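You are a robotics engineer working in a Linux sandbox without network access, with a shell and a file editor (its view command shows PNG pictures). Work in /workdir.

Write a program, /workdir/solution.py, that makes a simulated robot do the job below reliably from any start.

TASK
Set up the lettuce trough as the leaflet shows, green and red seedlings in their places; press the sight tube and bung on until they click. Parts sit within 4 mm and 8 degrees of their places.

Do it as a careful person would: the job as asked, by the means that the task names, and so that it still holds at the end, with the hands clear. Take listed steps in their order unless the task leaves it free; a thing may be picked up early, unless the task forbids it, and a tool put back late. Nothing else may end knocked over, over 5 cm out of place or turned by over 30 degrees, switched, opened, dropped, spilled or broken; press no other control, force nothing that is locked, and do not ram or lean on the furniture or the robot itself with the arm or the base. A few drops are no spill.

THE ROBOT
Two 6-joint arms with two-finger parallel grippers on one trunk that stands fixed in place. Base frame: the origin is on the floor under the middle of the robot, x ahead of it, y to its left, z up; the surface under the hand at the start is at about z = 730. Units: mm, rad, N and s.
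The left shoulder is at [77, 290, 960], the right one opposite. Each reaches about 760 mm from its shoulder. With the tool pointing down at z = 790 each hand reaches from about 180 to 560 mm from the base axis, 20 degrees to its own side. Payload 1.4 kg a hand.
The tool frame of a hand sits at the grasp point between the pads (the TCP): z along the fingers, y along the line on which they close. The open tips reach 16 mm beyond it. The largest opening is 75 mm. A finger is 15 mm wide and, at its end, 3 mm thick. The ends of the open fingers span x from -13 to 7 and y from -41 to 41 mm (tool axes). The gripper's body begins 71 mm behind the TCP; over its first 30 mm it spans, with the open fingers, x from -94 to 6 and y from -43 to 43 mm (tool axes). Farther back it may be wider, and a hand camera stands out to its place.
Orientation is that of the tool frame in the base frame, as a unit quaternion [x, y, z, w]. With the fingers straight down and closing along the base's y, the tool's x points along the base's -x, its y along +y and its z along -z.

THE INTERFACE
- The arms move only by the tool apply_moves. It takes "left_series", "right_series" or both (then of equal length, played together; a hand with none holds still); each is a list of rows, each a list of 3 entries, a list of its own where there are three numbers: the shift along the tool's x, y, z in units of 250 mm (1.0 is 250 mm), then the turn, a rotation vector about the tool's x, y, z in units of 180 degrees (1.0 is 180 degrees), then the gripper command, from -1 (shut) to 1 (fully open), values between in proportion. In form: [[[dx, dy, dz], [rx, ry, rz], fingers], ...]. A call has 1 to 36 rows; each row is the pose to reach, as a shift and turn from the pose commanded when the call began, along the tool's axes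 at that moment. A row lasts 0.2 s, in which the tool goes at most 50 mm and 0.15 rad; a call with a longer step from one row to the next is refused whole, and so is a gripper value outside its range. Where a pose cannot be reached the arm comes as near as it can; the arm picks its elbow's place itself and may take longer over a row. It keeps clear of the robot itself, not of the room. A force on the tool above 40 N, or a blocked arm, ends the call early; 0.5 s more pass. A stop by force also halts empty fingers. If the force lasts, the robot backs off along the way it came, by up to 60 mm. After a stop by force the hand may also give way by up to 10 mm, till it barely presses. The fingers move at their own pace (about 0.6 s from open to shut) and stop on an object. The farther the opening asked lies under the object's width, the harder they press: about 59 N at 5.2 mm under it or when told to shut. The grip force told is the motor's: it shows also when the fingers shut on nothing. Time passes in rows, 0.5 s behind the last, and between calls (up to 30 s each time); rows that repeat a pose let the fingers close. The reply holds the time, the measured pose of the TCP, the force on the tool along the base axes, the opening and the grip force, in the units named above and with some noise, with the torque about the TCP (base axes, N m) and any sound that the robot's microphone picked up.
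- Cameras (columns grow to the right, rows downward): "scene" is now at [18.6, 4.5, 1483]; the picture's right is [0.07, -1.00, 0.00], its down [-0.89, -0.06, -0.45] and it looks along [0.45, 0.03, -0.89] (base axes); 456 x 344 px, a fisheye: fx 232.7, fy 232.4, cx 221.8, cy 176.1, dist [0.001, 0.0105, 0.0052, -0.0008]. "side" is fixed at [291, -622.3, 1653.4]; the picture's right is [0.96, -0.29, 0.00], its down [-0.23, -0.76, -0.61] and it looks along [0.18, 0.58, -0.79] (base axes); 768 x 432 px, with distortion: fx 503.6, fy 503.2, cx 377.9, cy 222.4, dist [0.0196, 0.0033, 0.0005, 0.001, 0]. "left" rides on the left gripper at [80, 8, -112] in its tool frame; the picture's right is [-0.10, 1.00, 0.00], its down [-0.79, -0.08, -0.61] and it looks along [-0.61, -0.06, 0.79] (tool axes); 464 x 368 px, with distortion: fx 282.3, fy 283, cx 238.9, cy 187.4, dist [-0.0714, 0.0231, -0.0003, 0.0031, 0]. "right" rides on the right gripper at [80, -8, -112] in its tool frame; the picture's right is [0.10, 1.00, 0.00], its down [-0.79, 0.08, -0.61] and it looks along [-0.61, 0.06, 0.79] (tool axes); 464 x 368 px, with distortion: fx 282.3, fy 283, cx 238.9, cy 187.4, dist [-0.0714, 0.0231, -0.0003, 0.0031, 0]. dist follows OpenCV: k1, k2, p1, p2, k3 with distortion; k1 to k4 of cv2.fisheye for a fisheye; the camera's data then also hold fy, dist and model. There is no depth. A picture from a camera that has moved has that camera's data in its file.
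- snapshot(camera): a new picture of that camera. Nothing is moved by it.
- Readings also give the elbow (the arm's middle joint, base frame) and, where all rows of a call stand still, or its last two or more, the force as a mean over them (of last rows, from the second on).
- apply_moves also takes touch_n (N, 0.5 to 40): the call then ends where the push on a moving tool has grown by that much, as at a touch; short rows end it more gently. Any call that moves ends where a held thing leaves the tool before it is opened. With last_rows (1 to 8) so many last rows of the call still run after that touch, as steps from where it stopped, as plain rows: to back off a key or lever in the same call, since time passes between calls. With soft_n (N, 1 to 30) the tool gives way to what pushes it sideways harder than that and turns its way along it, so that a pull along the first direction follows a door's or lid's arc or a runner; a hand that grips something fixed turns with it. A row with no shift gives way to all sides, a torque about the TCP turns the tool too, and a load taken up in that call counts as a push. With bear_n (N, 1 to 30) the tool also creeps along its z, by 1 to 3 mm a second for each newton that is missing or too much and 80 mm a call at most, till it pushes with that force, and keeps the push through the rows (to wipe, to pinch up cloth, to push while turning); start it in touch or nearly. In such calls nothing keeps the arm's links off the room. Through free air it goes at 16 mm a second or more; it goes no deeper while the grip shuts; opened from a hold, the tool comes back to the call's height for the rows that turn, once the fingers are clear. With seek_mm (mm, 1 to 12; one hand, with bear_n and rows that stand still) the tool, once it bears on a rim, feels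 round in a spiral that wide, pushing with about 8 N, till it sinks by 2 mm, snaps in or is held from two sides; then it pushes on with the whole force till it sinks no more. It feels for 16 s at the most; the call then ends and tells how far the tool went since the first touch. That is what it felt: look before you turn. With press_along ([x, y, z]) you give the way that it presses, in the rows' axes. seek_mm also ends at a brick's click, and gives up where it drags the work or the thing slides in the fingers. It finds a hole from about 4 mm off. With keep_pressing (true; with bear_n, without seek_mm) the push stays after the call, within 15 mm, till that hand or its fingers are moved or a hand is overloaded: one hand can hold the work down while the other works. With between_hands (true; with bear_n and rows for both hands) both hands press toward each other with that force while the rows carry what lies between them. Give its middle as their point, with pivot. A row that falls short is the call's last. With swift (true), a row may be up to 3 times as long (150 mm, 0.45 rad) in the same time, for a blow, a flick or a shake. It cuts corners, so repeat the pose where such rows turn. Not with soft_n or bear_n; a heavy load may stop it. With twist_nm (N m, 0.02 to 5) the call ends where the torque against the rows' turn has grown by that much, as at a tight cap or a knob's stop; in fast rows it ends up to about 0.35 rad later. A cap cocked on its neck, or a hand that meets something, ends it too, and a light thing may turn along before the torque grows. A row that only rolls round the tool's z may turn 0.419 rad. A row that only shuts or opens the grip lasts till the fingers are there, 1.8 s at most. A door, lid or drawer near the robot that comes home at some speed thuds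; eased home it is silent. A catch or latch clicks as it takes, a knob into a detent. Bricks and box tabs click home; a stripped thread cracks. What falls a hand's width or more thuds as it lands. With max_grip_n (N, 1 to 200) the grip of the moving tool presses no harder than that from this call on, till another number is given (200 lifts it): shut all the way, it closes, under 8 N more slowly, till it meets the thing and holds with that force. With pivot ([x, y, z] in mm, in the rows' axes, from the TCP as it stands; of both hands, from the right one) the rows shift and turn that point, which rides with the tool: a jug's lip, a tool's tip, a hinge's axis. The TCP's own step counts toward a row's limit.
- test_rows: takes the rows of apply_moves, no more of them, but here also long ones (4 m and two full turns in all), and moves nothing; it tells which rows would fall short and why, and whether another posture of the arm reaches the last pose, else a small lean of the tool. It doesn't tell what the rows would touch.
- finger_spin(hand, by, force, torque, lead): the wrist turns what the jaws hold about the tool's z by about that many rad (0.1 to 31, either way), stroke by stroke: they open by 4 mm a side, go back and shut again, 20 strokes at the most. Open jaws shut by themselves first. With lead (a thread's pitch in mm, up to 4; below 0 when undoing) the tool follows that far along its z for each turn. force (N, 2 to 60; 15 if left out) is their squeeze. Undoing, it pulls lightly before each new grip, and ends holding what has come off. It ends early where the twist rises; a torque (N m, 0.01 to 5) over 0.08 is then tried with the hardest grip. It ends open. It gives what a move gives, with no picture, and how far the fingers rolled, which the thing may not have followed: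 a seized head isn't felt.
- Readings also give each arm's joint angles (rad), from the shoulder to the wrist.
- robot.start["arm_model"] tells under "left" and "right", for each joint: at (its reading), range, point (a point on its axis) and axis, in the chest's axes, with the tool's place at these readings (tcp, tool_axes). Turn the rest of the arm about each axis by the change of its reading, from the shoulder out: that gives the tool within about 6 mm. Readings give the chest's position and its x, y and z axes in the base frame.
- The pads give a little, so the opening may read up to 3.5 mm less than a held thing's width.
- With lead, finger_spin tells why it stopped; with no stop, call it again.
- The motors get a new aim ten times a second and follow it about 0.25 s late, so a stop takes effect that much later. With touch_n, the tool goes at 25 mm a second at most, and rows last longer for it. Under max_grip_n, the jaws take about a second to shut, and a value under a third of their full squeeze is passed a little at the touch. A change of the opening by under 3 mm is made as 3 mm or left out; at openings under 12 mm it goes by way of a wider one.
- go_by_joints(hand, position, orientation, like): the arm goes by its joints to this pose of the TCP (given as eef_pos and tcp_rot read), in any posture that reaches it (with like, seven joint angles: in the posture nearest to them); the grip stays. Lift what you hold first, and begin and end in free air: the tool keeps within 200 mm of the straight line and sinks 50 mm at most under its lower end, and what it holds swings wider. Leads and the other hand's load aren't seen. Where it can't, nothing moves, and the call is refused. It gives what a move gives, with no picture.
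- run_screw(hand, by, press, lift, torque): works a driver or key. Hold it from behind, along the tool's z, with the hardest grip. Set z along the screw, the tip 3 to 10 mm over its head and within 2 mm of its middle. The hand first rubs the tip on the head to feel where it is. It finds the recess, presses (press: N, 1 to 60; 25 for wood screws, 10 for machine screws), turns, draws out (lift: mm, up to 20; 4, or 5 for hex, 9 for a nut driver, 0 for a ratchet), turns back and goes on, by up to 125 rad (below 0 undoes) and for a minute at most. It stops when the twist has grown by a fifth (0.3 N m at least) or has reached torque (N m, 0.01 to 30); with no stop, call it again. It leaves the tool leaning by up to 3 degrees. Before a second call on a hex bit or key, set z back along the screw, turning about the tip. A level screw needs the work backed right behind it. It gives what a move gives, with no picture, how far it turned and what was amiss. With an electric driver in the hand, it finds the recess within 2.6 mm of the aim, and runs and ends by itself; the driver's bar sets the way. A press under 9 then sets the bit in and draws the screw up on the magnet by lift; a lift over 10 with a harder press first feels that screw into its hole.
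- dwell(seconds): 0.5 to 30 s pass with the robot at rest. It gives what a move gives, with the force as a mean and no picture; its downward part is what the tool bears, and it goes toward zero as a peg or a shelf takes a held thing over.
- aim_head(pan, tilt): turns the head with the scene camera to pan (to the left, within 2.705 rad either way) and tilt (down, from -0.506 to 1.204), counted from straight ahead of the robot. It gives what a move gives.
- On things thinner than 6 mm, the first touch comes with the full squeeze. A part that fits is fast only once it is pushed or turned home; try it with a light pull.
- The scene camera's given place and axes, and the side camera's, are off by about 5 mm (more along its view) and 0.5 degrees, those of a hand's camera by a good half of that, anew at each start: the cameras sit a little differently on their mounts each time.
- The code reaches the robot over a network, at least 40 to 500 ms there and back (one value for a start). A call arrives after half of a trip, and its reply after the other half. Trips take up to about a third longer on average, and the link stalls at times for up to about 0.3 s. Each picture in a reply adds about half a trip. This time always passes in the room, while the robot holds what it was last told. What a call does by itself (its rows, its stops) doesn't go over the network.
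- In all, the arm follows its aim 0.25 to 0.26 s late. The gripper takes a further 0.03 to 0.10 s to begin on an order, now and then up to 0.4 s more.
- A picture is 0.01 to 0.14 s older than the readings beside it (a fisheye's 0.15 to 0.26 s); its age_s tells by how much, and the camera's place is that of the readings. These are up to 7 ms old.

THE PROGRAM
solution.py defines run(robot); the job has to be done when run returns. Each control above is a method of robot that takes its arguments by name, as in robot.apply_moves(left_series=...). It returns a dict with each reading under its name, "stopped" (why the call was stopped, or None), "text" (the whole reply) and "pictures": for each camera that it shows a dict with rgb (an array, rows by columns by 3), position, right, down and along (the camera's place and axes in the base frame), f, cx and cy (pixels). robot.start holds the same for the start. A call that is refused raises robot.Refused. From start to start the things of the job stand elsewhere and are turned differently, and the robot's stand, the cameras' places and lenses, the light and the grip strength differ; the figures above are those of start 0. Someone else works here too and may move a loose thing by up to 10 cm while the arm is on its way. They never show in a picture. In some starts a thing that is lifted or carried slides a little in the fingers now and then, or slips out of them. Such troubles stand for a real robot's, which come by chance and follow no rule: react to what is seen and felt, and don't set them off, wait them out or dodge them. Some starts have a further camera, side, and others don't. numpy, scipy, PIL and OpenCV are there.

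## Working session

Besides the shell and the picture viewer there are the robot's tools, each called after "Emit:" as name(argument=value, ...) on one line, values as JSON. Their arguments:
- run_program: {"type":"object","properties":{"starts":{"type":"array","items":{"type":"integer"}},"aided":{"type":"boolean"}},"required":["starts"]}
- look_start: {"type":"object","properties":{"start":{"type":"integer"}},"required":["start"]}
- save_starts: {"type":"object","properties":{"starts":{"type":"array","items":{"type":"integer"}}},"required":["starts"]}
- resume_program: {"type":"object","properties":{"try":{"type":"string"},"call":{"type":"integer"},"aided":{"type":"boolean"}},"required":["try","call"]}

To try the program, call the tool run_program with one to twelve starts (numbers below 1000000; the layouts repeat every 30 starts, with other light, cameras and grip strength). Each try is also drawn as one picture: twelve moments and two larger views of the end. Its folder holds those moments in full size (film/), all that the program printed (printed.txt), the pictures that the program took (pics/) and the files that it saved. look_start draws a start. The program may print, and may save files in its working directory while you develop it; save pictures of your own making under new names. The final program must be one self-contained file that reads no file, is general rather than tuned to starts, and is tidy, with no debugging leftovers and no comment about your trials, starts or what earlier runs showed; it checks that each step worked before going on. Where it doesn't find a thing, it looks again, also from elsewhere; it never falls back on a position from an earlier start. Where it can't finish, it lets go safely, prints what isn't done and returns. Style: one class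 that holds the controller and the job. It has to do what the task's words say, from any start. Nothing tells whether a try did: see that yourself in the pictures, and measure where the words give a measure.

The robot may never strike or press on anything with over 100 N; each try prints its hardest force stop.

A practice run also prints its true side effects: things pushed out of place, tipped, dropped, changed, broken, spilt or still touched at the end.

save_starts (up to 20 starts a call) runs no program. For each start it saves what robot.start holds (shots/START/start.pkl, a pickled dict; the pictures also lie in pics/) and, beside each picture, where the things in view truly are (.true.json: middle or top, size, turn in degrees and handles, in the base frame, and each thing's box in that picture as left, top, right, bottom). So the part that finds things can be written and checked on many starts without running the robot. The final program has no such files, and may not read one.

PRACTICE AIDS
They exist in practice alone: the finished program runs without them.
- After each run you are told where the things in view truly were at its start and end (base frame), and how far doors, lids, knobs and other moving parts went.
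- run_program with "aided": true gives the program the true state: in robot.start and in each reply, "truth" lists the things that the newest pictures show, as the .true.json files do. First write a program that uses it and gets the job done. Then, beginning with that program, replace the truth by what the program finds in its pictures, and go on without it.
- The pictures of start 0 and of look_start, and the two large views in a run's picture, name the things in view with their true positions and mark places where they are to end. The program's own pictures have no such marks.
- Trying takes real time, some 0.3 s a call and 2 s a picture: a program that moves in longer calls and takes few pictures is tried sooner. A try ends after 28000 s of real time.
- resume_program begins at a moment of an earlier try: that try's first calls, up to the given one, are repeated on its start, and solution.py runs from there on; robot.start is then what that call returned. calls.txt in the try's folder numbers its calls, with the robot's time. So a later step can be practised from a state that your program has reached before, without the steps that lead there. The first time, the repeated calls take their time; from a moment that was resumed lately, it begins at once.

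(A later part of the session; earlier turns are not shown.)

```bash
cd /workdir/dev; cat src/50_job.py
```

```text
    # ---- Finding, taking and placing

    def survey(self):
        """Looks with the head for the large things and for parts not yet seen; if need be, it is aimed elsewhere."""
        for arm in (self.left, self.right):
            self.park(arm)
        for pan, tilt in ((0, 0.95), (0.3, 0.8), (-0.3, 1.1)):
            self.note(self.robot.aim_head(pan=pan, tilt=tilt))
            view = self.look(self.head)
            self.spot_large(view)
            if not (self.mat.lost or self.trough.lost or self.lid.lost):
                break
        for kind in SMALL_PARTS:
            if not self.has_seen(kind) and self.head.mat_tone is not None:
                self.adopt_parts(view, kind, self.guess_parts(view, kind), 0.5)

    def overlook(self, point, turn):
        """Looks down on a point with a hand's camera, as steeply as its arm allows and turned off the arm's line."""
        arm, other = self.arms_for(point - [0, 100, 0])
        yaw = self.bearing(arm, point) + turn
        point = np.clip(self.support(point)[1] + rot([0, 0, yaw]) @ [50, 0, 0], [330, -420, 0], [680, 420, np.inf])
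        places = [self.viewpoint(arm, point, 330, slope, yaw) for slope in (1.25, 1.1, 0.95, 0.8)]
        self.park(other)
        arm.opening = WIDEST
        self.travel(arm, next((place for place in places if self.reaches(arm, place)), places[-1]))
        return self.look(arm.camera)

    def calibrate(self):
        """Shows each hand's camera many things at once, so that a moved thing isn't taken for an error of the arm."""
        for arm in (self.left, self.right):
            self.spread[arm.joint_errors[0], arm.joint_errors[0]] += 0.02 ** 2
            for ahead, turn in ((0, -0.3), (70, 0.1)):
                self.overlook(carry(self.place(self.trough), [ahead, arm.sign * 190, 0]), arm.sign * turn)

    def search(self, everywhere):
        """Looks for what is newly lost: for parts where they were last seen and, if asked, all over the table."""
        if self.mat.lost or self.trough.lost or self.lid.lost:
            self.survey()
            if not self.trough.lost:
                self.calibrate()
        if everywhere:
            self.glance = -self.glance
        for kind in SMALL_PARTS:
            wanted = [thing for thing in self.all_of(kind) if thing.lost and not thing.sought]
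            points = [self.place(thing)[:3, 3] + [ahead, 0, 0] for ahead in (10, 70) for thing in wanted if thing.seen]
            if everywhere or not self.has_seen(kind):
                points += [np.array([x, sign * y, 0]) for x, y in SEARCH_POINTS for sign in (-1, 1)]
            for number, point in enumerate(points):
                if self.trough.lost:
                    return
                if any(thing.lost for thing in wanted):
                    self.search_at(point, kind, self.glance * (-1) ** number)
            for thing in wanted:
                thing.sought = not self.trough.lost

    def search_at(self, point, kind, glance):
        """Looks round a point with a hand's camera; what a picture suggests is checked from the other side."""
        view = self.overlook(point, glance)
        for turn in (-glance, glance):
            guesses = self.guess_parts(view, kind)
            if not guesses:
                return
            view = self.overlook(guesses[0][1][:3, 3], turn)
            if self.adopt_parts(view, kind, self.sweep(view, kind, guesses, 4, 1), 0.25):
                return

    def holds(self, arm, kind, place, tilt):
        """Places of the hand that hold a part standing at this place, the most natural first."""
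        point = carry(place, [0, 0, PARTS[kind].bite])
        yaws = [heading(place)] if kind == "lid" else self.bearing(arm, point) + TURNS
        return [pose(point - hand_axes(yaw, tilt) @ FINGERTIP, hand_axes(yaw, tilt)) for yaw in yaws]

    def roomiest(self, arm, places, opening, obstacles, lift):
        """Of the places that the hand reaches, also lifted, the one with most room and a bent elbow: (merit, place)."""
        best, balls = (-100, None), hand_cloud(opening)
        for rank, place in enumerate(places):
            merit = min(self.clearance(obstacles, balls, place), 14) - 0.6 * rank
            if merit > best[0]:
                joints = [self.joints_for(arm, raised(place, up), MID_POSTURE) for up in (0, lift)]
                if joints[0] is not None and joints[1] is not None:
                    merit -= 12 * max(EASY_ELBOW - joints[0][2], 0)
                    best = max(best, (merit, place), key=lambda pair: pair[0])
        return best

    def plan_hold(self, arm, thing, seat):
        """The place of the hand, in the part's frame, that suits both where it stands and its seat."""
        part, obstacles, best = PARTS[thing.kind], self.obstacles(thing), (-12, None)
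        for tilt in np.radians(np.arange(20, 61, 3)):
            cost = 6 * tilt + 40 * max(tilt - 0.8, 0)
            merit, hold = self.roomiest(arm, self.holds(arm, thing.kind, self.place(thing), tilt),
                                        min(part.width + 24, WIDEST), obstacles, part.hover)
            if merit - cost > best[0]:
                merit = min(merit, self.roomiest(arm, self.holds(arm, thing.kind, seat, tilt),
                                                 part.width + 10, obstacles, 50)[0])
                if merit - cost > best[0]:
                    best = merit - cost, inverse(self.place(thing)) @ hold
        return best[1]

    def offset(self, arm, goal):
        """How far the hand is from goal: ahead, sideways and up."""
        return rot([0, 0, -heading(goal)]) @ (self.place(arm)[:3, 3] - goal[:3, 3])

    def close_in(self, arm, thing, hold, cameras):
        """Brings the open fingers round a part, looking on the way. False if it isn't where it was thought to be."""
        part, planned = PARTS[thing.kind], self.place(thing)
        narrow, play = arm.opening - arm.span < 16, 2.5 if self.fallen(thing) else part.play
        self.travel(arm, raised(planned @ hold, part.hover))
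        for ease in np.arange(0, 2, 0.2):
            for camera in cameras:
                self.look(camera, thing if ease == 0 else None)
            if thing.lost or apart(planned, self.place(thing))[0] > 15:
                return False
            goal = self.place(thing) @ hold
            ahead, aside, up = self.offset(arm, goal)
            if max(abs(ahead) - 3, abs(aside) - 3.5, abs(up) - play) < ease:
                return True
            if not narrow:
                self.settle(arm, goal)
            elif up < 12 or up > 35 and abs(aside) < 1.2 + ease / 2:
                self.slide(arm, goal)
            else:
                self.settle(arm, raised(goal, part.hover))
        return False

    def grips(self, arm):
        return arm.squeeze > 1 and max(arm.span - 6, 2) < arm.width < arm.span + 4

    def grip(self, arm, part):
        """Closes the fingers on a part; on a soft one from just outside, by the shortest stroke that they make."""
        if part.grip:
            self.set_fingers(arm, 0, part.grip)
        else:
            self.set_fingers(arm, arm.span + 0.8)
            for _ in range(2):
                if not self.grips(arm):
                    self.set_fingers(arm, arm.width - 2.5)
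        return self.grips(arm)

    def fetch(self, arm, thing, hold, span, cameras, colour=None):
        """Takes a part, span wide at that hold, and lifts it a little. False if it isn't in the hand after that."""
        opening = arm.opening = min(span + 24, WIDEST)
        arm.span = span
        if not self.close_in(arm, thing, hold, cameras) or self.unlike(thing, colour) > 0:
            return False
        if not self.grip(arm, PARTS[thing.kind]):
            self.set_fingers(arm, opening)
            self.lose(thing)
            return False
        hand, place = self.place(arm), self.place(thing)
        aside = carry(inverse(hand) @ place @ hold, FINGERTIP)[1]
        place = pose(-aside * hand[:3, 1]) @ place
        self.assume(thing, arm, place, [1.2, 0.5, 1.2, 0.012, 0.03, 0.012], inverse(place) @ hand)
        arm.held, arm.hold, arm.origin = thing, hold, place
        self.slide(arm, raised(hand, 30), 8, np.zeros(3) if thing is self.lid else None)
        return self.still_held(arm, cameras)

    def still_held(self, arm, cameras):
        thing = arm.held
        for camera in cameras:
            self.look(camera)
        if self.grips(arm):
            return True
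        self.assume(thing, self.table, self.place(thing), [0] * 6)
        self.lose(thing)
        arm.held = None
        return False

    def hand_for(self, arm, seat, yaw=None):
        """The place of the hand that puts what it holds on seat; a round part is turned so that the hand has that yaw.

        A part that has come to lean in the fingers is righted as far as the arm's reach allows.
        """
        hold = inverse(self.place(arm.held)) @ self.place(arm)
        turned = seat @ pose(axes=rot([0, 0, 0 if yaw is None else yaw - heading(seat @ hold)]))
        places = [turned @ pose(axes=between(np.eye(4), arm.hold @ inverse(hold), share)[:3, :3]) @ hold
                  for share in (0, 0.25, 0.5, 0.75, 1)]
        return next((place for place in places if self.reaches(arm, place)), places[0])

    def choose_yaw(self, arm, place):
        yaws = self.bearing(arm, place[:3, 3]) + TURNS
        places = [self.hand_for(arm, place, yaw) for yaw in yaws]
        best = self.roomiest(arm, places, arm.width + 10, self.obstacles(), 40)[1]
        return heading(places[0] if best is None else best)

    def seat_place(self, seat, height=0.0):
        return self.place(seat.parent) @ pose(seat.spot + [0, 0, height])

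    def misfit(self, thing, seat):
        """How far a part's foot is beside and above its seat, and how much it leans."""
        there = inverse(self.seat_place(seat)) @ self.place(thing)
        return np.hypot(*there[:2, 3]), there[2, 3], lean(there)

    def rub_in(self, arm, seat, yaw):
        """Spirals the held part in on its seat under a light push, so that it drops in where it fits."""
        height, path = self.misfit(arm.held, seat)[1] - 1, [arm.joints]
        for share in np.linspace(0, 1, 33):
            reach, angle = 5.5 * min(0.5 + 8 * share, 1.1 * (1 - share)), 8 * np.pi * share
            place = self.seat_place(seat, height) @ pose([reach * np.cos(angle), reach * np.sin(angle), 0])
            path.append(self.within_reach(arm, self.hand_for(arm, place, yaw), path[-1]))
        self.follow(arm, path[1:], np.array([0, 0, -2.0]))

    def lower(self, arm, seat, yaw, cameras):
        """Lines the held part up and lowers it into its opening. False if it doesn't get in, or fell."""
        part, last, tries = PARTS[seat.kind], None, 0
        for _ in range(14):
            if not self.still_held(arm, cameras) or self.trough.lost:
                return False
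            beside, above, _ = self.misfit(arm.held, seat)
            # A part that is let go above its seat is held so that the fingertips stay clear of the opening.
            bite = carry(inverse(self.place(arm.held)) @ self.place(arm), FINGERTIP)[2]
            release = part.release and part.release + part.bite - bite
            if beside < 5 and -5 < above - release < part.drop:
                return True
            inside = beside < 5 and above < part.entry - 3.5
            if last == "down" and not part.release and above < part.entry + 4:
                last = "rub"
                self.rub_in(arm, seat, yaw)
            elif inside and (last, seat.kind) != ("rub", "lid") or last in (None, "over") and \
                    beside < part.tolerance + 0.3 * tries and above < part.entry + 16:
                last, tries = "down", 0
                self.slide(arm, self.hand_for(arm, self.seat_place(seat, release), yaw), 7, np.zeros(3))
            else:
                last, tries = "over", tries + 1
                self.settle(arm, self.hand_for(arm, self.seat_place(seat, part.entry + 7), yaw))
        return False

    def press_home(self, arm):
        """Pushes the held part straight down, harder and harder, till it clicks."""
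        joints, force, self.snapped = arm.joints, 0, False
        tool, points, axes = forward(arm, joints)
        give = np.cross(axes, carry(tool, FINGERTIP) - points) @ [0, 0, -1] / STIFFNESS
        for forces in PRESSES:
            force = forces[-1] * self.send(arm, [forward(arm, joints + give * force)[0] for force in forces], np.inf)
            if self.snapped or not force:
                break
        if force:
            self.send(arm, [forward(arm, joints + give * force)[0] for force in np.linspace(force, 0, 6)[1:]])
        return self.snapped

    def let_go(self, arm, thing, parent, place, sigmas):
        """Opens the fingers and lifts the hand clear; the part is then expected at this place, riding on parent."""
        part, arm.held, thing.lost = PARTS[thing.kind], None, False
        self.set_fingers(arm, min(arm.span + 13, WIDEST), part.grip or 200)
        self.assume(thing, parent, place, sigmas)
        self.slide(arm, raised(self.place(arm), part.height - part.bite + 18))
        arm.opening = min(arm.span + 30, WIDEST)

    def put_down(self, arm, place):
        """Sets the held part down on the table at this place."""
        thing, goal = arm.held, place @ arm.hold
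        self.travel(arm, raised(goal, 30))
        if self.still_held(arm, [arm.camera]):
            self.settle(arm, raised(goal, 1))
            support = self.table if thing is self.lid else self.support(place[:3, 3])[0]
            self.let_go(arm, thing, support, place, [0] * 6)
            self.unsettle(thing)

    # ---- Standing up a part that has fallen over

    def shifts(self, arm, ways, start, targets, obstacles, margin):
        """Each hold, its span and a target by which the arm can move a lying part, with that margin to all else."""
        def fits(hand):
            return self.clearance(obstacles, balls, hand) > margin and \
                all(self.reaches(arm, raised(hand, up), 0.12) for up in (0, 60))

        for along, span, turn in ways:
            balls, point = hand_cloud(min(span + 24, WIDEST)), carry(start, [0, 0, along])
            for tilt, yaw in product(SIDE_TILTS, heading(start) + turn + np.array([0, np.pi])):
                hand = pose(point - hand_axes(yaw, tilt) @ PAD, hand_axes(yaw, tilt))
                if fits(hand):
                    hold = inverse(start) @ hand
                    yield from ((hold, span, target) for target in targets if fits(target @ hold))

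    def plan_righting(self, arm, thing):
        """A hold on a fallen part and a free place where it then stands, or else lies so that it can be stood up."""
        obstacles, start, ways = self.obstacles(thing), self.place(thing), LYING_HOLDS[thing.kind]
        spots = lattice((-230, -115, -75, -35, 5), arm.sign * np.array([220, 270, 320]), [0])
        spots = np.array([self.support(spot)[1] for spot in carry(self.place(self.mat), spots)])
        room = np.min([outside(piece, carry(into, spots + [0, 0, 20]))
                       for into, piece in self.obstacles(thing, self.mat)], axis=0)
        spots = spots[np.argsort(0.3 * abs(spots[:, 0] - 470) - np.minimum(room, 130))[:4]]
        upright, lying = ([resting(thing.form, spot, self.bearing(arm, spot) + turn, pitch)
                           for spot in spots for turn in np.radians(np.arange(0, 360, 30))]
                          for pitch in (0, PARTS[thing.kind].lying))
        for margin in (12, 5):
            plan = next(self.shifts(arm, ways[:1], start, upright, obstacles, margin), None)
            if plan is None and any(self.shifts(arm, ways, start, [start], obstacles, margin)):
                handy = [place for place in lying if any(self.shifts(arm, ways[:1], place, upright, obstacles, margin))]
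                plan = next(self.shifts(arm, ways, start, handy, obstacles, margin), None)
            if plan:
                return plan
        return None

    def stand_up(self, thing):
        """One attempt to stand a fallen part up, or to bring it nearer to that. False if there is no way."""
        arm, other = self.arms_for(self.place(thing)[:3, 3] - [0, 100, 0])
        plan = self.plan_righting(arm, thing)
        if plan:
            hold, span, target = plan
            self.park(other)
            if self.fetch(arm, thing, hold, span, [arm.camera]):
                self.put_down(arm, target)
        return bool(plan)

    # ---- The job

    def unlike(self, thing, colour):
        """How much more a seedling's leaves have looked like another colour than this one."""
        return max(thing.votes.values()) - thing.votes[colour] if colour else 0

    def advance(self, seat):
        """Works on a seat with the handiest loose part, standing and near ones first. False if none can be taken."""
        loose = [thing for thing in self.all_of(seat.kind)
                 if not thing.lost and not thing.seated and self.unlike(thing, seat.colour) < 0.5]
        loose.sort(key=lambda thing: (self.unlike(thing, seat.colour), self.fallen(thing),
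                                      self.misfit(thing, seat)[0] > 30, np.hypot(*self.place(thing)[:2, 3])))
        for thing in loose:
            try:
                if not (self.stand_up(thing) if self.fallen(thing) else self.install(seat, thing)):
                    continue
            except (RuntimeError, self.robot.Refused) as trouble:
                print(f"trouble with a {seat.kind}: {trouble}")
            self.put_back()
            seat.tries += 1
            if not seat.thing and seat.tries % 4 == 0:
                self.calibrate()
            return True
        return False

    def put_back(self):
        """Returns what a hand still holds to where it was taken from."""
        for arm in (self.left, self.right):
            if arm.held:
                self.put_down(arm, arm.origin)

    def shows_seated(self, view, thing, seat):
        """Whether a picture shows the part in its seat. Of a planted seedling only the leaves show."""
        if seat.colour:
            return self.leaf_colours(view, thing).get(seat.colour, 0) > 0.22
        (count, match), (beside, above, tilt) = self.evidence(view.parts, thing), self.misfit(thing, seat)
        return count >= 8 and match > 0.5 and max(beside, abs(above)) < 5 and tilt < 0.13

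    def sits_well(self, thing, seat, cameras):
        """Looks whether a part that was let go is in its seat; if that doesn't show, once more from above."""
        if seat.colour:
            thing.form = self.shapes["planted"]
        views = [self.look(camera) for camera in cameras]
        return any(self.shows_seated(view, thing, seat) for view in views) or not thing.lost and any(
            self.shows_seated(self.overlook(self.seat_place(seat)[:3, 3], turn), thing, seat) for turn in (0, 0.4))

    def float_stands(self, cameras):
        """Whether the float's stem shows over the spigot of the lowered lid. If not, the float's step is open again."""
        steps, seat = np.arange(-4, 5, 2), self.seats[0]
        for view in map(self.look, cameras):
            points = carry(self.place(self.lid), lattice(steps, steps, (4, 7, 10)) + [*SPIGOT, SPIGOT_TOP])
            if view.camera.mat_tone is not None and (likeness(self.tones(view, points), SCARLET) > 0.4).mean() > 0.08:
                return True
        self.lose(seat.thing)
        seat.thing = None
        return False

    def install(self, seat, thing):
        """One attempt to put a standing part in a seat. False if neither hand has a way to do it."""
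        for arm in self.arms_for(self.place(thing)[:3, 3]):
            hold = self.plan_hold(arm, thing, self.seat_place(seat, PARTS[seat.kind].release))
            if hold is not None:
                self.transfer(seat, thing, arm, hold)
                return True
        return False

    def transfer(self, seat, thing, arm, hold):
        """Takes a part to its seat and checks it there; one that doesn't go in is kept in the hand."""
        part, other, cameras = PARTS[seat.kind], self.left if arm is self.right else self.right, [arm.camera]
        if thing is self.lid:
            other.opening, cameras = WIDEST, [other.camera, arm.camera]
            corner = carry(self.place(self.trough), [20, other.sign * 110, 70])
            self.travel(other, self.viewpoint(other, corner, 280, 0.6, -0.7 * other.sign))
        else:
            self.park(other)
        self.fetch(arm, thing, hold, part.width, cameras, seat.colour)
        for _ in range(3):
            if not arm.held or self.trough.lost:
                return
            yaw = None if thing is self.lid else self.choose_yaw(arm, self.seat_place(seat, part.release))
            self.travel(arm, self.hand_for(arm, self.seat_place(seat, max(part.entry + 12, 30)), yaw))
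            needs_click = seat.kind in ("bung", "tube")
            home = self.lower(arm, seat, yaw, cameras) and (not needs_click or self.press_home(arm))
            if home and thing is self.lid and not self.float_stands(cameras):
                return
            # A part that has slipped out right over its seat may well have dropped into it.
            if home or not arm.held and self.misfit(thing, seat)[0] < 12:
                sigmas = [1, 1, 1, 0.02, 0.02, 0]
                if thing is self.lid:
                    sigmas = [0.7, 0.7, 0.4, 0.003, 0.003, 0.004]
                    self.loosen(self.trough, [1.5, 1.5, 0, 0, 0, 0.008])
                self.let_go(arm, thing, seat.parent, self.seat_place(seat), sigmas)
                if self.sits_well(thing, seat, cameras) and (home or not needs_click):
                    seat.thing, thing.seated = thing, True
                elif seat.colour:
                    self.lose(thing)

    def work(self):
        """Fills the seats in the leaflet's order; within one step, a seat that nothing can be done for waits."""
        self.wake()
        self.search(True)
        idle = dict.fromkeys(PARTS, 0)
        while empty := [seat for seat in self.seats if not seat.thing]:
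            kind = empty[0].kind
            self.search(False)
            seats = [seat for seat in empty if seat.kind == kind and seat.tries < 12]
            if self.trough.lost or not any(self.advance(seat) for seat in seats):
                idle[kind] += 1
                if idle[kind] > 2:
                    return
                for thing in self.all_of(kind):
                    if not thing.seated:
                        self.lose(thing)
                self.search(True)

    def clear_hands(self):
        for arm in (self.left, self.right):
            if arm.held:
                self.set_fingers(arm, WIDEST)
                arm.held = None
            self.park(arm)

    def run(self):
        for stage in (self.work, self.put_back, self.clear_hands):
            try:
                stage()
            except (RuntimeError, self.robot.Refused) as trouble:
                print("stopped:", trouble)
        missing = [f"{seat.colour} {seat.kind}" if seat.colour else seat.kind for seat in self.seats if not seat.thing]
        print("not done: " + ", ".join(missing) if missing else "the trough is set up")
```

```bash
cd /workdir/dev; cat src/10_geom.py; cat replay.py; cat blind.py
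```

```text
def rot(vector):
    return cv2.Rodrigues(np.asarray(vector, float))[0]


def rotvec(matrix):
    return Rotation.from_matrix(matrix).as_rotvec()


def pose(position=(0, 0, 0), axes=np.eye(3)):
    place = np.eye(4)
    place[:3, :3], place[:3, 3] = axes, position
    return place


def nudge(step):
    return pose(step[:3], rot(step[3:]))


def inverse(place):
    return pose(-place[:3, :3].T @ place[:3, 3], place[:3, :3].T)


def carry(place, points):
    return np.asarray(points) @ place[:3, :3].T + place[:3, 3]


def raised(place, height):
    return pose([0, 0, height]) @ place


def between(start, end, share):
    turn = rotvec(start[:3, :3].T @ end[:3, :3])
    return pose(start[:3, 3] + share * (end[:3, 3] - start[:3, 3]), start[:3, :3] @ rot(share * turn))


def apart(start, end):
    """Distance and angle between two poses."""
    return np.linalg.norm(end[:3, 3] - start[:3, 3]), np.linalg.norm(rotvec(start[:3, :3].T @ end[:3, :3]))


def lean(place):
    return np.arccos(np.clip(place[2, 2], -1, 1))


def heading(place):
    return np.arctan2(-place[0, 1], place[1, 1])


def hand_axes(yaw, tilt):
    """Tool axes with a level closing line and the fingers leaning ahead by tilt."""
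    return rot([0, 0, yaw]) @ rot([0, -tilt, 0]) @ np.diag([-1.0, 1.0, -1.0])


def twists(place):
    """Turns a small step in a frame's own axes into a motion (v, w) that moves a point X by v + w x X."""
    axes = place[:3, :3]
    return np.block([[axes, np.cross(place[:3, 3], axes.T).T], [np.zeros((3, 3)), axes]])


def unit(vectors):
    return vectors / (np.linalg.norm(vectors, axis=-1, keepdims=True) + 1e-12)


def forward(arm, joints):
    """The tool's pose at these joint angles, with a point on each joint's axis and that axis."""
    link, points, axes = np.eye(4), [], []
    for point, axis, angle in zip(arm.points, arm.axes, joints - arm.at):
        points.append(carry(link, point))
        axes.append(link[:3, :3] @ axis)
        turn = rot(axis * angle)
        link = link @ pose(point - turn @ point, turn)
    return link @ arm.home, np.array(points), np.array(axes)


def backward(arm, goal, joints):
    """Joint angles near the given ones that put the tool at goal, and by how far they miss it."""
    for _ in range(30):
        tool, points, axes = forward(arm, joints)
        error = np.r_[goal[:3, 3] - tool[:3, 3], 200 * rotvec(goal[:3, :3] @ tool[:3, :3].T)]
        if np.abs(error).max() < 0.02:
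            break
        slope = np.c_[np.cross(axes, tool[:3, 3] - points), 200 * axes].T
        step = np.linalg.solve(slope.T @ slope + 20 * np.eye(6), slope.T @ error)
        joints = np.clip(joints + step * min(1, 0.3 / np.abs(step).max()), arm.lowest, arm.highest)
    return joints, np.linalg.norm(error)


def weight_torques(arm, joints):
    """Rough torque of the arm's own weight on each joint, in N m."""
    tool, points, axes = forward(arm, joints)
    middles = np.vstack([points[0], (points[1:4] + points[2:5]) / 2, points[5], points[5] + 50 * tool[:3, 2]])
    weights = np.outer([0, 1.5, 1.0, 0.45, 0.4, 0.6], [0, 0, -9.81e-3])
    return np.array([axes[j] @ np.cross(middles[j:] - points[j], weights[j:]).sum(0) for j in range(6)])


def circle(radius, z, centre=(0, 0), corners=24):
    angles = np.arange(corners) * 2 * np.pi / corners
    radius *= 1 + (np.pi / corners) ** 2 / 3
    return np.c_[centre[0] + radius * np.cos(angles), centre[1] + radius * np.sin(angles), np.full(corners, z)]


def lathe(*profile, centre=(0, 0), corners=24):
    return np.vstack([circle(radius, z, centre, corners) for radius, z in profile])


def lattice(*axes):
    return np.stack(np.meshgrid(*axes, indexing="ij"), -1).reshape(-1, len(axes)).astype(float)


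def rectangle(x, y, z):
    return np.array([[x, y, z], [x, -y, z], [-x, -y, z], [-x, y, z]], float)


def solid(points, cue=None, colour=None, hollow=False, clear=False, bare=()):
    """A convex piece. With a cue its outline is looked for, leaving out its bare ends (-1 the foot, 1 the top).

    A hollow piece neither hides nor blocks; against a clear one the outlines of the others still show.
    """
    hull = ConvexHull(points)
    faces, corner = np.nonzero(hull.neighbors > np.arange(len(hull.simplices))[:, None])
    centre = points.mean(0)
    return Record(points=points, cue=cue, colour=colour, hollow=hollow, clear=clear, centre=centre,
                  radius=np.linalg.norm(points - centre, axis=1).max(),
                  faces=hull.equations, planes=np.unique(hull.equations.round(3), axis=0),
                  middles=points[hull.simplices].mean(1), bare=np.isin(hull.equations[:, 2].round(3), bare),
                  sides=np.c_[faces, hull.neighbors[faces, corner]],
                  starts=points[hull.simplices[faces, (corner + 1) % 3]],
                  ends=points[hull.simplices[faces, (corner + 2) % 3]])


def outside(piece, points):
    """How far points lie outside a solid."""
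    return (points @ piece.planes[:, :3].T + piece.planes[:, 3]).max(1)


def rim(points, cue, wall=0.0, wall_weight=0.3):
    """A level edge that runs with the material on its right, above a wall of that height."""
    return Record(starts=points, ends=np.roll(points, -1, 0), cue=cue, wall=wall, wall_weight=wall_weight)


def shape(solids=(), rims=(), lines=(), slack=0.25, dark=False):
    """Slack is how far the real outline may lie from this one. Dark shapes show no edge against each other."""
    return Record(solids=solids, rims=rims, lines=lines, slack=slack, dark=dark)


def kit_shapes():
    plate = PLATE_TOP - PLATE_BOTTOM
    holes = [circle(22.3, PLATE_TOP, hole) for hole in CUP_HOLES] + [circle(14, PLATE_TOP, FILL_HOLE)]
    tub = np.vstack([rectangle(x - inset, y - inset, z) for x, y in ((79.5, 144.5), (74.5, 149.5))
                     for inset, z in ((2.5, 0), (0, 2.5), (0, RIM_HEIGHT))])
    walls = [lattice((k * 77, k * 80), (-146, 146), (0, RIM_HEIGHT)) for k in (-1, 1)]
    walls += [lattice((-76, 76), (k * 147, k * 150), (0, RIM_HEIGHT)) for k in (-1, 1)]
    return {
        "mat": shape([solid(lattice((-169.5, 169.5), (-429, 429), (-MAT_THICKNESS, 0)), hollow=True)],
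                     [rim(rectangle(169.5, 429, 0), COOLER, 2, 0.3)], slack=1.0),
        "trough": shape([solid(tub, PURPLER, SLATE, hollow=True), *map(solid, walls),
                         solid(lathe((18, FLOOR_HEIGHT), (18, RING_HEIGHT), centre=SPIGOT), LIGHTER, hollow=True)],
                        [rim(circle(14, RING_HEIGHT, SPIGOT), LIGHTER, 0, 0)], slack=0.35),
        "lid": shape([solid(lattice((-82, 82), (-152, 152), (PLATE_BOTTOM, PLATE_TOP))),
                      solid(lattice((-5, 5), (-35, 35), (PLATE_TOP, 33))),
                      solid(lathe((9, PLATE_TOP), (9, SPIGOT_TOP), centre=SPIGOT, corners=12))],
                     [rim(edge, LIGHTER, plate) for edge in holes + [rectangle(82, 152, PLATE_TOP)]]
                     + [rim(circle(5.6, SPIGOT_TOP, SPIGOT), LIGHTER, 0, 0.5)]),
        "float": shape([solid(lathe((11.9, 0), (12.9, 1), (12.9, 29), (10.9, 31)), WARMER, WHITE),
                        solid(lathe((2.9, 31), (2.9, 83.5), (0.8, 87.5), corners=12), REDDER, SCARLET)]),
        "cup": shape([solid(lathe((25.1, CUP_SHOULDER), (25.1, CUP_TOP - 1), (24.1, CUP_TOP)), DARKER, BLACK),
                      solid(lathe((16.8, 0), (21, CUP_SHOULDER)), DARKER, BLACK)], dark=True),
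        "seedling": shape([solid(lathe((12.4, 0), (13.2, 1.5), (16, 42), (16, 48), (13, 51)), BROWNER, SOIL),
                           solid(lathe((5, 52), (15, 59), (15, 68), (5, 77), corners=8))], slack=0.4, dark=True),
        "planted": shape([solid(lathe((13.3, 0), (16, 47.5))),
                          solid(lathe((5, 49), (17, 58), (17, 70), (5, 79), corners=8))], dark=True),
        "bung": shape([solid(lathe((18.1, BUNG_SHOULDER), (18.1, 18), (16.1, 20)), YELLOWER, ORANGE),
                       solid(lathe((13, 0), (13, BUNG_SHOULDER)))]),
        "tube": shape([solid(lathe((12, 39.5), (12, 43), (10.2, 45)), BLUER, BLUE, bare=[-1]),
                       solid(lathe((12.2, 0), (12.2, 6)), BLUER, bare=[-1, 1]),
                       solid(lathe((11.4, 6), (11.4, 39.5)), clear=True)]),
    }


def resting(form, spot, yaw, pitch):
    """The pose of a part that rests on a level surface, with the middle of its first piece over a spot."""
    axes = rot([0, 0, yaw]) @ rot([0, pitch, 0])
    lowest = min((piece.points @ axes[2]).min() for piece in form.solids)
    return pose(spot - np.r_[(axes @ form.solids[0].centre)[:2], lowest], axes)


def finger_points(sign):
    return np.array([[x, sign * y, z] for z, far, thick in FINGER for x in (7, far) for y in (0, thick)])


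def hand_cloud(opening):
    """Balls (x, y, z, radius) over a hand's surface; the fingertips, which work close to things, count less."""
    balls = []
    for z in (15, 5, -5, -15, -27, -40, -54):
        far, thick = (np.interp(-z, -FINGER[:, 0], FINGER[:, k]) for k in (1, 2))
        sides = [sign * (opening / 2 + y) for sign in (1, -1) for y in (0, thick)]
        balls += [[*point, -6 if z > 0 else 0] for point in lattice(np.linspace(7, far, 3), sides, [z])]
    balls += [[*point, 0] for point in lattice((7, -25, -60, -94), np.linspace(-62, 62, 9), (-64, -82, -100))]
    balls += [[-44, 0, z, 40] for z in (-120, -160, -200)] + [[x, 0, -119, 9] for x in range(0, 80, 12)]
    return np.array(balls + [[86, y, -120, 17] for y in (-7, 7)], float)


def outline(form, eye, gap):
    """Points on a shape's outline as seen from eye, about gap (rad) apart, or None if it shows none."""
    pieces = [(line[:-1], line[1:], DARKER, 1.0, 0) for line in form.lines]
    for index, piece in enumerate(form.solids):
        if piece.cue is not None:
            front = ((piece.faces @ np.r_[eye, 1] > 0) & ~piece.bare)[piece.sides]
            border = front[:, 0] != front[:, 1]
            starts, ends = piece.starts[border], piece.ends[border]
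            inner = piece.middles[piece.sides[front & border[:, None]]]
            flip = (np.cross(starts - eye, ends - eye) * (inner - eye)).sum(1, keepdims=True) < 0
            pieces.append((np.where(flip, ends, starts), np.where(flip, starts, ends), piece.cue, 1.0, index))
    for index, edge in enumerate(form.rims, len(form.solids)):
        if eye[2] > edge.starts[0, 2] + 5:
            outward = unit(np.cross([0, 0, 1], edge.ends - edge.starts))
            walled = (outward * unit(eye - edge.starts)).sum(1) > 0.1
            # Close by, the foot of the wall shows as an edge of its own; from afar it blurs with the top.
            close = edge.wall > 0.8 * gap * np.linalg.norm(eye - edge.starts, axis=1).min()
            drop = [0, 0, edge.wall if close else edge.wall / 2]
            pieces.append((edge.starts[~walled], edge.ends[~walled], edge.cue, 1.0, index))
            pieces.append((edge.starts[walled] - drop, edge.ends[walled] - drop, edge.cue, edge.wall_weight, index))
    columns = []
    for starts, ends, cue, weight, index in pieces:
        if len(starts) and weight:
            lengths = np.linalg.norm(unit(starts - eye) - unit(ends - eye), axis=1) + 1e-9
            count = max(4, int(lengths.sum() / gap))
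            along = np.interp((np.arange(count) + 0.5) / count * lengths.sum(), np.r_[0, lengths.cumsum()],
                              np.arange(len(lengths) + 1))
            k = along.astype(int)
            columns.append((starts[k] + (along - k)[:, None] * (ends - starts)[k], unit(ends - starts)[k],
                            np.tile(cue, (count, 1)), np.full(count, weight), np.full(count, index)))
    if not columns:
        return None
    return Record(**dict(zip(("points", "tangents", "cues", "weights", "pieces"), map(np.concatenate, zip(*columns)))))


def subset(edges, keep):
    return Record(**{name: column[keep] for name, column in vars(edges).items()})


def crossed(piece, eye, points, grow, beyond):
    """Which rays from the eye enter a solid, grown by a margin, before they are that far beyond their point."""
    lengths = np.linalg.norm(points - eye, axis=1)
    rays = (points - eye) / lengths[:, None]
    offset = piece.centre - eye
    hit = offset @ offset - (rays @ offset) ** 2 < (piece.radius + grow) ** 2
    if hit.any():
        slopes = rays[hit] @ piece.planes[:, :3].T
        steps = (grow - piece.planes @ np.r_[eye, 1]) / np.where(slopes == 0, 1e-12, slopes)
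        enter, leave = np.where(slopes < 0, steps, 0).max(1), np.where(slopes >= 0, steps, 1e9).min(1)
        hit[hit] = (enter < leave) & (enter < lengths[hit] + beyond)
    return hit


def project(picture, points):
    """Pixels of points given in the camera's axes."""
    depth = np.maximum(points[..., 2], 1.0)
    x, y, d = points[..., 0] / depth, points[..., 1] / depth, picture["dist"]
    r2 = x * x + y * y
    if picture["model"] == "fisheye":
        radius = np.sqrt(r2) + 1e-12
        angle = np.arctan(radius)
        scale = angle * np.polyval([*d[::-1], 1], angle ** 2) / radius
        u, v = x * scale, y * scale
    else:
        scale = 1 + r2 * (d[0] + r2 * (d[1] + r2 * d[4]))
        u = x * scale + 2 * d[2] * x * y + d[3] * (r2 + 2 * x * x)
        v = y * scale + d[2] * (r2 + 2 * y * y) + 2 * d[3] * x * y
    return np.stack([picture["f"] * u + picture["cx"], picture["fy"] * v + picture["cy"]], -1)


def framed(picture, points, border=4):
    pixels = project(picture, points)
    size = np.array(picture["rgb"].shape[1::-1])
    inside = ((pixels > border) & (pixels < size - 1 - border)).all(-1)
    return inside & (points[..., 2] > 25) & (np.hypot(points[..., 0], points[..., 1]) < 1.5 * points[..., 2])


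def given_pose(picture):
    axes = np.array([picture["right"], picture["down"], picture["along"]]).T
    return pose(picture["position"], Rotation.from_matrix(axes).as_matrix())


def sample(image, pixels):
    grid = np.atleast_2d(pixels[..., 0]).astype(np.float32), np.atleast_2d(pixels[..., 1]).astype(np.float32)
    return cv2.remap(image, *grid, cv2.INTER_LINEAR, borderMode=cv2.BORDER_REPLICATE).reshape(*pixels.shape[:-1], -1)


def tone(logs):
    return np.stack([logs.mean(-1), logs[..., 0] - logs[..., 1], logs[..., 2] - logs[..., 1]], -1)


def likeness(tones, colour):
    spread = np.array([0.3, 0.12, 0.15]) + 0.3 * np.abs(colour)
    return np.exp(-0.5 * (((tones - colour) / spread) ** 2).sum(-1))


def contrast(view, pixels, normals, cues, half=1.5):
    """How well the picture shows an edge at these pixels, from -0.3 to 1."""
    step = sample(view.logs, pixels - half * normals) - sample(view.logs, pixels + half * normals)
    return np.clip((step * cues).sum(-1) / 0.25, -0.3, 1)


def find_edges(view, pixels, normals, cues, reach):
    """The offset of the best edge along each normal, within its reach, and that edge's strength."""
    steps = np.arange(-reach.max() - 1.5, reach.max() + 1.6, 0.5)
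    line = pixels[:, None] + steps[:, None] * normals[:, None]
    across = (normals[:, ::-1] * [-1, 1])[:, None]
    profile = sum(sample(view.image, line + k * across) for k in (-1, 0, 1)) / 3
    value = (profile * cues[:, None]).sum(2)
    slope = (value[:, :-4] - value[:, 4:] + value[:, 1:-3] - value[:, 3:-1]) / 2
    strength, steps = slope / (profile.mean(2)[:, 2:-2] + 20), steps[2:-2]
    score = (np.minimum(strength, 0.25) + 0.3 * strength) * np.exp(-0.5 * (steps / reach[:, None]) ** 2)
    peak = (slope[:, 1:-1] >= slope[:, :-2]) & (slope[:, 1:-1] > slope[:, 2:]) & (abs(steps[1:-1]) <= reach[:, None])
    best, rows = np.where(peak, score[:, 1:-1], -1).argmax(1) + 1, np.arange(len(pixels))
    before, top, after = (slope[rows, best + k] for k in (-1, 0, 1))
    offset = steps[best] + 0.5 * np.clip(0.5 * (before - after) / np.minimum(before - 2 * top + after, -1e-6), -1, 1)
    return offset, np.where(peak[rows, best - 1], strength[rows, best], 0)


import glob,pickle,sys
from wrap import *
class Replay:
    class Refused(Exception): pass
    def __init__(s,n):
        s.dir=glob.glob(f'/workdir/runs/{n}*')[0];d=pickle.load(open(s.dir+'/log.pkl','rb'));s.start=d['start'];s.log=d['log'];s.k=0
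    def __getattr__(s,name):
        def g(**kw):
            n,k,r=s.log[s.k];s.k+=1
            assert n==name,(n,name,s.k);return r
        return g

def load(state,fresh=True):
    j=Job.__new__(Job);vars(j).update(pickle.load(open(glob.glob('/workdir/runs/'+state+'*')[0],'rb')))
    upgrade(j)
    return j
"""replays an unaided try from its pictures: python3 blind.py RUN STARTLOG [last call]"""
import glob,json,sys
from replay import *
class Fake:
    class Refused(Exception): pass
    def __init__(s,run,donor):
        s.dir=glob.glob(f'/workdir/runs/{run}*')[0];s.start=dict(Replay(donor).start);s.start.pop('truth',None)
        s.calls=[l.split() for l in open(s.dir+'/calls.txt') if l.split()[0].isdigit()];s.k=0
        fs=[f for f in sorted(glob.glob(s.dir+'/pics/*.png')) if not f.split('/')[-1].startswith('000')]
        s.pics=dict(zip([i for i,c in enumerate(s.calls) if c[3]=='snapshot'],fs));s.width=dict(left=75,right=75);s.force=dict(left=0,right=0)
        s.last=99999
    def pic(s,i):
        f=s.pics[i];p=json.load(open(f[:-3]+'json'));p['rgb']=np.array(Image.open(f).convert('RGB'));return f.split('_')[-1][:-4],p
    def step(s,name):
        if s.k>=s.last: raise SystemExit
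        c=s.calls[s.k];s.k+=1;assert c[3]==name,('DIVERGED',c,name);return float(c[1])
    def snapshot(s,camera):
        s.step('snapshot');n,p=s.pic(s.k-1);assert n==camera,('DIVERGED',s.k,n,camera);return dict(pictures={n:p})
    def reply(s,t,side=None,guess=None):
        j=s.job;r=dict(time=t,text='',stopped=None)
        for arm in (j.left,j.right):
            tool=forward(arm,arm.joints)[0] if arm.side!=side else guess
            i=s.k
            while i in s.pics:
                n,p=s.pic(i);i+=1
                if n==arm.side: tool=given_pose(p)@inverse(arm.camera.base);break
            q=backward(arm,tool,MID_POSTURE+[arm.sign*-.3,0,0,0,0,0] if side==arm.side else arm.joints)[0]
            a=arm.side;r.update({a+'_eef_pos':tool[:3,3],a+'_tcp_rot':Rotation.from_matrix(tool[:3,:3]).as_quat(),a+'_joint angles':np.insert(q,2,0),a+'_gripper_width':s.width[a],a+'_grasp_force':s.force[a],a+'_wrist_force':[0,0,0]})
        if getattr(s,'pressing',0): r['text']='heard click'
        return r
    def aim_head(s,**k): return s.reply(s.step('aim_head'))
    def go_by_joints(s,hand,position,orientation,like): return s.reply(s.step('go_by_joints'),hand,pose(position,Rotation.from_quat(orientation).as_matrix()))
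    def apply_moves(s,**k):
        side='left' if 'left_series' in k else 'right';arm=getattr(s.job,side);p,w,g=k[side+'_series'][-1]
        o=(g+1)/2*75
        s.width[side],s.force[side]=(o,0) if o>arm.span-0.5 else (arm.span-0.7,30)
        if o>74: s.width[side],s.force[side]=75,0
        return s.reply(s.step('apply_moves'),side,arm.command@nudge(np.r_[np.array(p)*250,np.array(w)*np.pi]))
def play(run,donor,last=99999,cls=Job):
    f=Fake(run,donor);f.last=last;d='/workdir/runs/b'+run;os.makedirs(d,exist_ok=True);os.chdir(d)
    j=f.job=cls(Spy(f,[]));j.setup()
    real=sys.stdout;sys.stdout=open('trace.txt','w',buffering=1)
    try: j.run()
    except SystemExit: pass
    except AssertionError as e: print('ASSERT',e)
    sys.stdout=real
    return j
if __name__=='__main__': play(sys.argv[1],sys.argv[2],*map(int,sys.argv[3:]))
```

```bash
cd /workdir/dev; cat src/20_filter.py; ls /workdir/runs | sed 's/_start.*//' | uniq -c | tr '\n' ' '; df -h /workdir | tail -1
```

```text
class TroughJob:
    """Estimates where everything is, moves the arms and does the job."""

    def __init__(self, robot):
        self.robot = robot
        self.reading = robot.start
        self.state, self.spread = np.zeros(0), np.zeros((0, 0))
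        self.shapes = kit_shapes()
        self.table = self.new_body(None, pose([0, 0, TABLE_HEIGHT]), [0, 0, 12, 0, 0, 0])
        self.head = self.new_body(None, np.eye(4), [6, 6, 8, 0.016, 0.012, 0.012], name="scene", mat_tone=None)
        self.left, self.right = self.new_arm("left", 1), self.new_arm("right", -1)
        self.things = [self.new_thing(kind) for kind in ("trough", "mat")]
        self.things += [self.new_thing(kind) for kind, part in PARTS.items() for _ in range(part.count)]
        self.trough, self.mat, self.lid = (self.all_of(kind)[0] for kind in ("trough", "mat", "lid"))
        self.seats = self.leaflet_steps()
        self.snapped, self.glance = False, 0.45

    def leaflet_steps(self):
        def seat(kind, parent, spot, colour=None):
            return Record(kind=kind, parent=parent, spot=np.array(spot), colour=colour, thing=None, tries=0)
        cup_foot = PLATE_TOP - CUP_SHOULDER
        planting = sorted(zip(CUP_HOLES, PLANTING), key=lambda pair: -pair[0][0] - pair[0][1])
        return [seat("float", self.trough, (*SPIGOT, FLOOR_HEIGHT)), seat("lid", self.trough, (0, 0, LID_SEAT)),
                *[seat("cup", self.lid, (*hole, cup_foot)) for hole in CUP_HOLES[2::-1] + CUP_HOLES[:2:-1]],
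                *[seat("seedling", self.lid, (*hole, cup_foot + CUP_FLOOR), colour) for hole, colour in planting],
                seat("bung", self.lid, (*FILL_HOLE, PLATE_TOP - BUNG_SHOULDER)),
                seat("tube", self.lid, (*SPIGOT, TUBE_SEAT))]

    # ---- The filter: unknowns, and the frames that depend on them

    def allot(self, sigmas):
        slots = np.arange(len(sigmas)) + len(self.state)
        self.state = np.r_[self.state, np.zeros(len(sigmas))]
        self.spread = np.pad(self.spread, (0, len(sigmas)))
        self.spread[slots, slots] = np.square(sigmas)
        return slots

    def new_body(self, parent, base, sigmas, **more):
        """A frame that lies near base in its parent's frame."""
        return Record(key=object(), parent=parent, base=base, slots=self.allot(sigmas), side=None, **more)

    def new_thing(self, kind):
        return self.new_body(self.table, np.eye(4), [0] * 6, kind=kind, form=self.shapes[kind], lost=True,
                             seen=False, sought=False, seated=False, alarm=0.45, votes=dict.fromkeys(LEAVES, 0.0))

    def known(self):
        """The things that aren't lost and don't ride on a lost trough."""
        return [thing for thing in self.things if not thing.lost and not (thing.seated and self.trough.lost)]

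    def all_of(self, kind):
        return [thing for thing in self.things if thing.kind == kind]

    def has_seen(self, kind):
        return any(thing.seen for thing in self.all_of(kind))

    def lose(self, thing):
        thing.form, thing.lost, thing.sought, thing.seated = self.shapes[thing.kind], True, False, False

    def fallen(self, thing):
        return lean(self.place(thing)) > 0.3

    def new_arm(self, side, sign):
        start, model = self.robot.start, self.robot.start["arm_model"][side]
        chest = pose(start["chest position"], Rotation.from_matrix(np.transpose(start["chest axes"])).as_matrix())
        limits, at = np.array(model["range"])[JOINTS], np.array(model["at"])[JOINTS]
        home = chest @ pose(model["tcp"], Rotation.from_matrix(np.transpose(model["tool_axes"])).as_matrix())
        arm = Record(
            side=side, sign=sign, at=at, lowest=limits[:, 0], highest=limits[:, 1], home=home,
            points=carry(chest, np.array(model["point"])[JOINTS]),
            axes=unit(np.array(model["axis"])[JOINTS] @ chest[:3, :3].T),
            joints=at, joints_seen=at, way=np.zeros(6), command=home, opening=WIDEST, held=None, hold=None, origin=None,
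            span=WIDEST, width=WIDEST, squeeze=0.0, sighted=False,
            lag=np.array([-FRICTION, FRICTION]), strokes=np.zeros((2, 6)),
            # Per joint: zero, scale, give under weight, backlash, and what changes with every move.
            joint_errors=np.array([self.allot(np.broadcast_to(sigmas, 6)) for sigmas in (
                0.035, 0.015, [0.003, 0.003, 0.005, 0.01, 0.01, 0.01], 0.003, 0.002)]),
            foot_errors=self.allot([6, 6, 6, 0.01, 0.01, 0.01]), tool_errors=self.allot([2, 2, 2, 0.01, 0.01, 0.01]))
        arm.camera = self.new_body(arm, inverse(home) @ given_pose(start["pictures"][side]),
                                   [3.5, 3.5, 6, 0.004, 0.004, 0.004], name=side, mat_tone=None)
        arm.fingers = [self.new_body(arm, np.eye(4), [0] * 6, kind="finger", sign=k, form=shape(
            [solid(finger_points(k))], lines=[(np.array(FINGER_OUTLINES[-k * sign]) * [1, -sign, 1])[::sign]],
            dark=True))
            for k in (1, -1)]
        arm.palm = self.new_body(arm, np.eye(4), [0] * 6, kind="palm",
                                 form=shape([solid(lattice((-94, 7), (-62, 62), (-130, -63)))]))
        return arm

    def joint_terms(self, arm, joints, way):
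        """What each joint error is multiplied by."""
        return np.array([np.ones(6), joints - MID_POSTURE, weight_torques(arm, joints), way, np.ones(6)])

    def foot(self, arm):
        return pose(arm.points[0]) @ nudge(self.state[arm.foot_errors]) @ pose(-arm.points[0])

    def frame(self, body):
        """The true pose of a body or a hand, and the motion that each unknown gives it."""
        motions = np.zeros((6, len(self.state)))
        if body is None:
            return np.eye(4), motions
        if body.side:
            terms = self.joint_terms(body, body.joints, body.way)
            tool, points, axes = forward(body, body.joints + (terms * self.state[body.joint_errors]).sum(0))
            place = self.foot(body) @ tool @ nudge(self.state[body.tool_errors])
            motions[:, body.joint_errors] = np.c_[np.cross(points, axes), axes].T[:, None] * terms
            motions[:, body.foot_errors] = twists(pose(body.points[0]))
            motions[:, body.tool_errors] = twists(place)
            return place, motions
        place, motions = self.frame(body.parent)
        place = place @ body.base @ nudge(self.state[body.slots])
        motions[:, body.slots] = twists(place)
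        return place, motions

    def place(self, body):
        return self.frame(body)[0]

    def loosen(self, body, sigmas, pivot=np.eye(4)):
        """Adds doubt about a body's place, along and about the axes of a pivot given in its own frame."""
        modes = twists(pivot) * sigmas
        self.spread[np.ix_(body.slots, body.slots)] += modes @ modes.T

    def assume(self, body, parent, place, sigmas, pivot=np.eye(4)):
        """Forgets where a body was and takes it to be near this place, riding on parent."""
        body.parent, body.base = parent, inverse(self.place(parent)) @ place
        self.state[body.slots] = 0
        self.spread[body.slots] = self.spread[:, body.slots] = 0
        self.loosen(body, sigmas, pivot)

    def let_drift(self, arm):
        """The part of an arm's error that no term explains changes as the arm moves."""
        kept = np.exp(-np.linalg.norm(arm.joints - arm.joints_seen) / 0.3)
        slots, arm.joints_seen = arm.joint_errors[-1], arm.joints
        self.state[slots] *= kept
        self.spread[slots] *= kept
        self.spread[:, slots] *= kept
        self.spread[slots, slots] += (1 - kept ** 2) * DRIFT ** 2 + 0.0007 ** 2
        self.spread[arm.tool_errors, arm.tool_errors] += np.square([0.2, 0.2, 0.2, 0.0003, 0.0003, 0.0003])

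      1 002       1 004       1 005       1 006       1 007       1 008       1 009       1 010       1 011       1 012       1 013       1 014       1 015       1 016       1 017       1 018       1 019       1 020       2 021       1 022       1 023       1 024       4 025       2 026       4 027       1 028       4 029       3 030       1 031       2 032       3 033       4 034       4 035       5 036       2 037       4 038       4 039       8 040      12 041       8 042       2 043       1 044       1 045       1 046       6 047       6 048       6 049       6 050       4 051      12 052       4 053      10 054       8 055       6 056       8 057       1 058       1 059       1 060       1 061       1 062       1 063       1 064       1 065       1 066      12 067       3 068       1 b067 /dev/vda        252G   16G   66G  19% /
```

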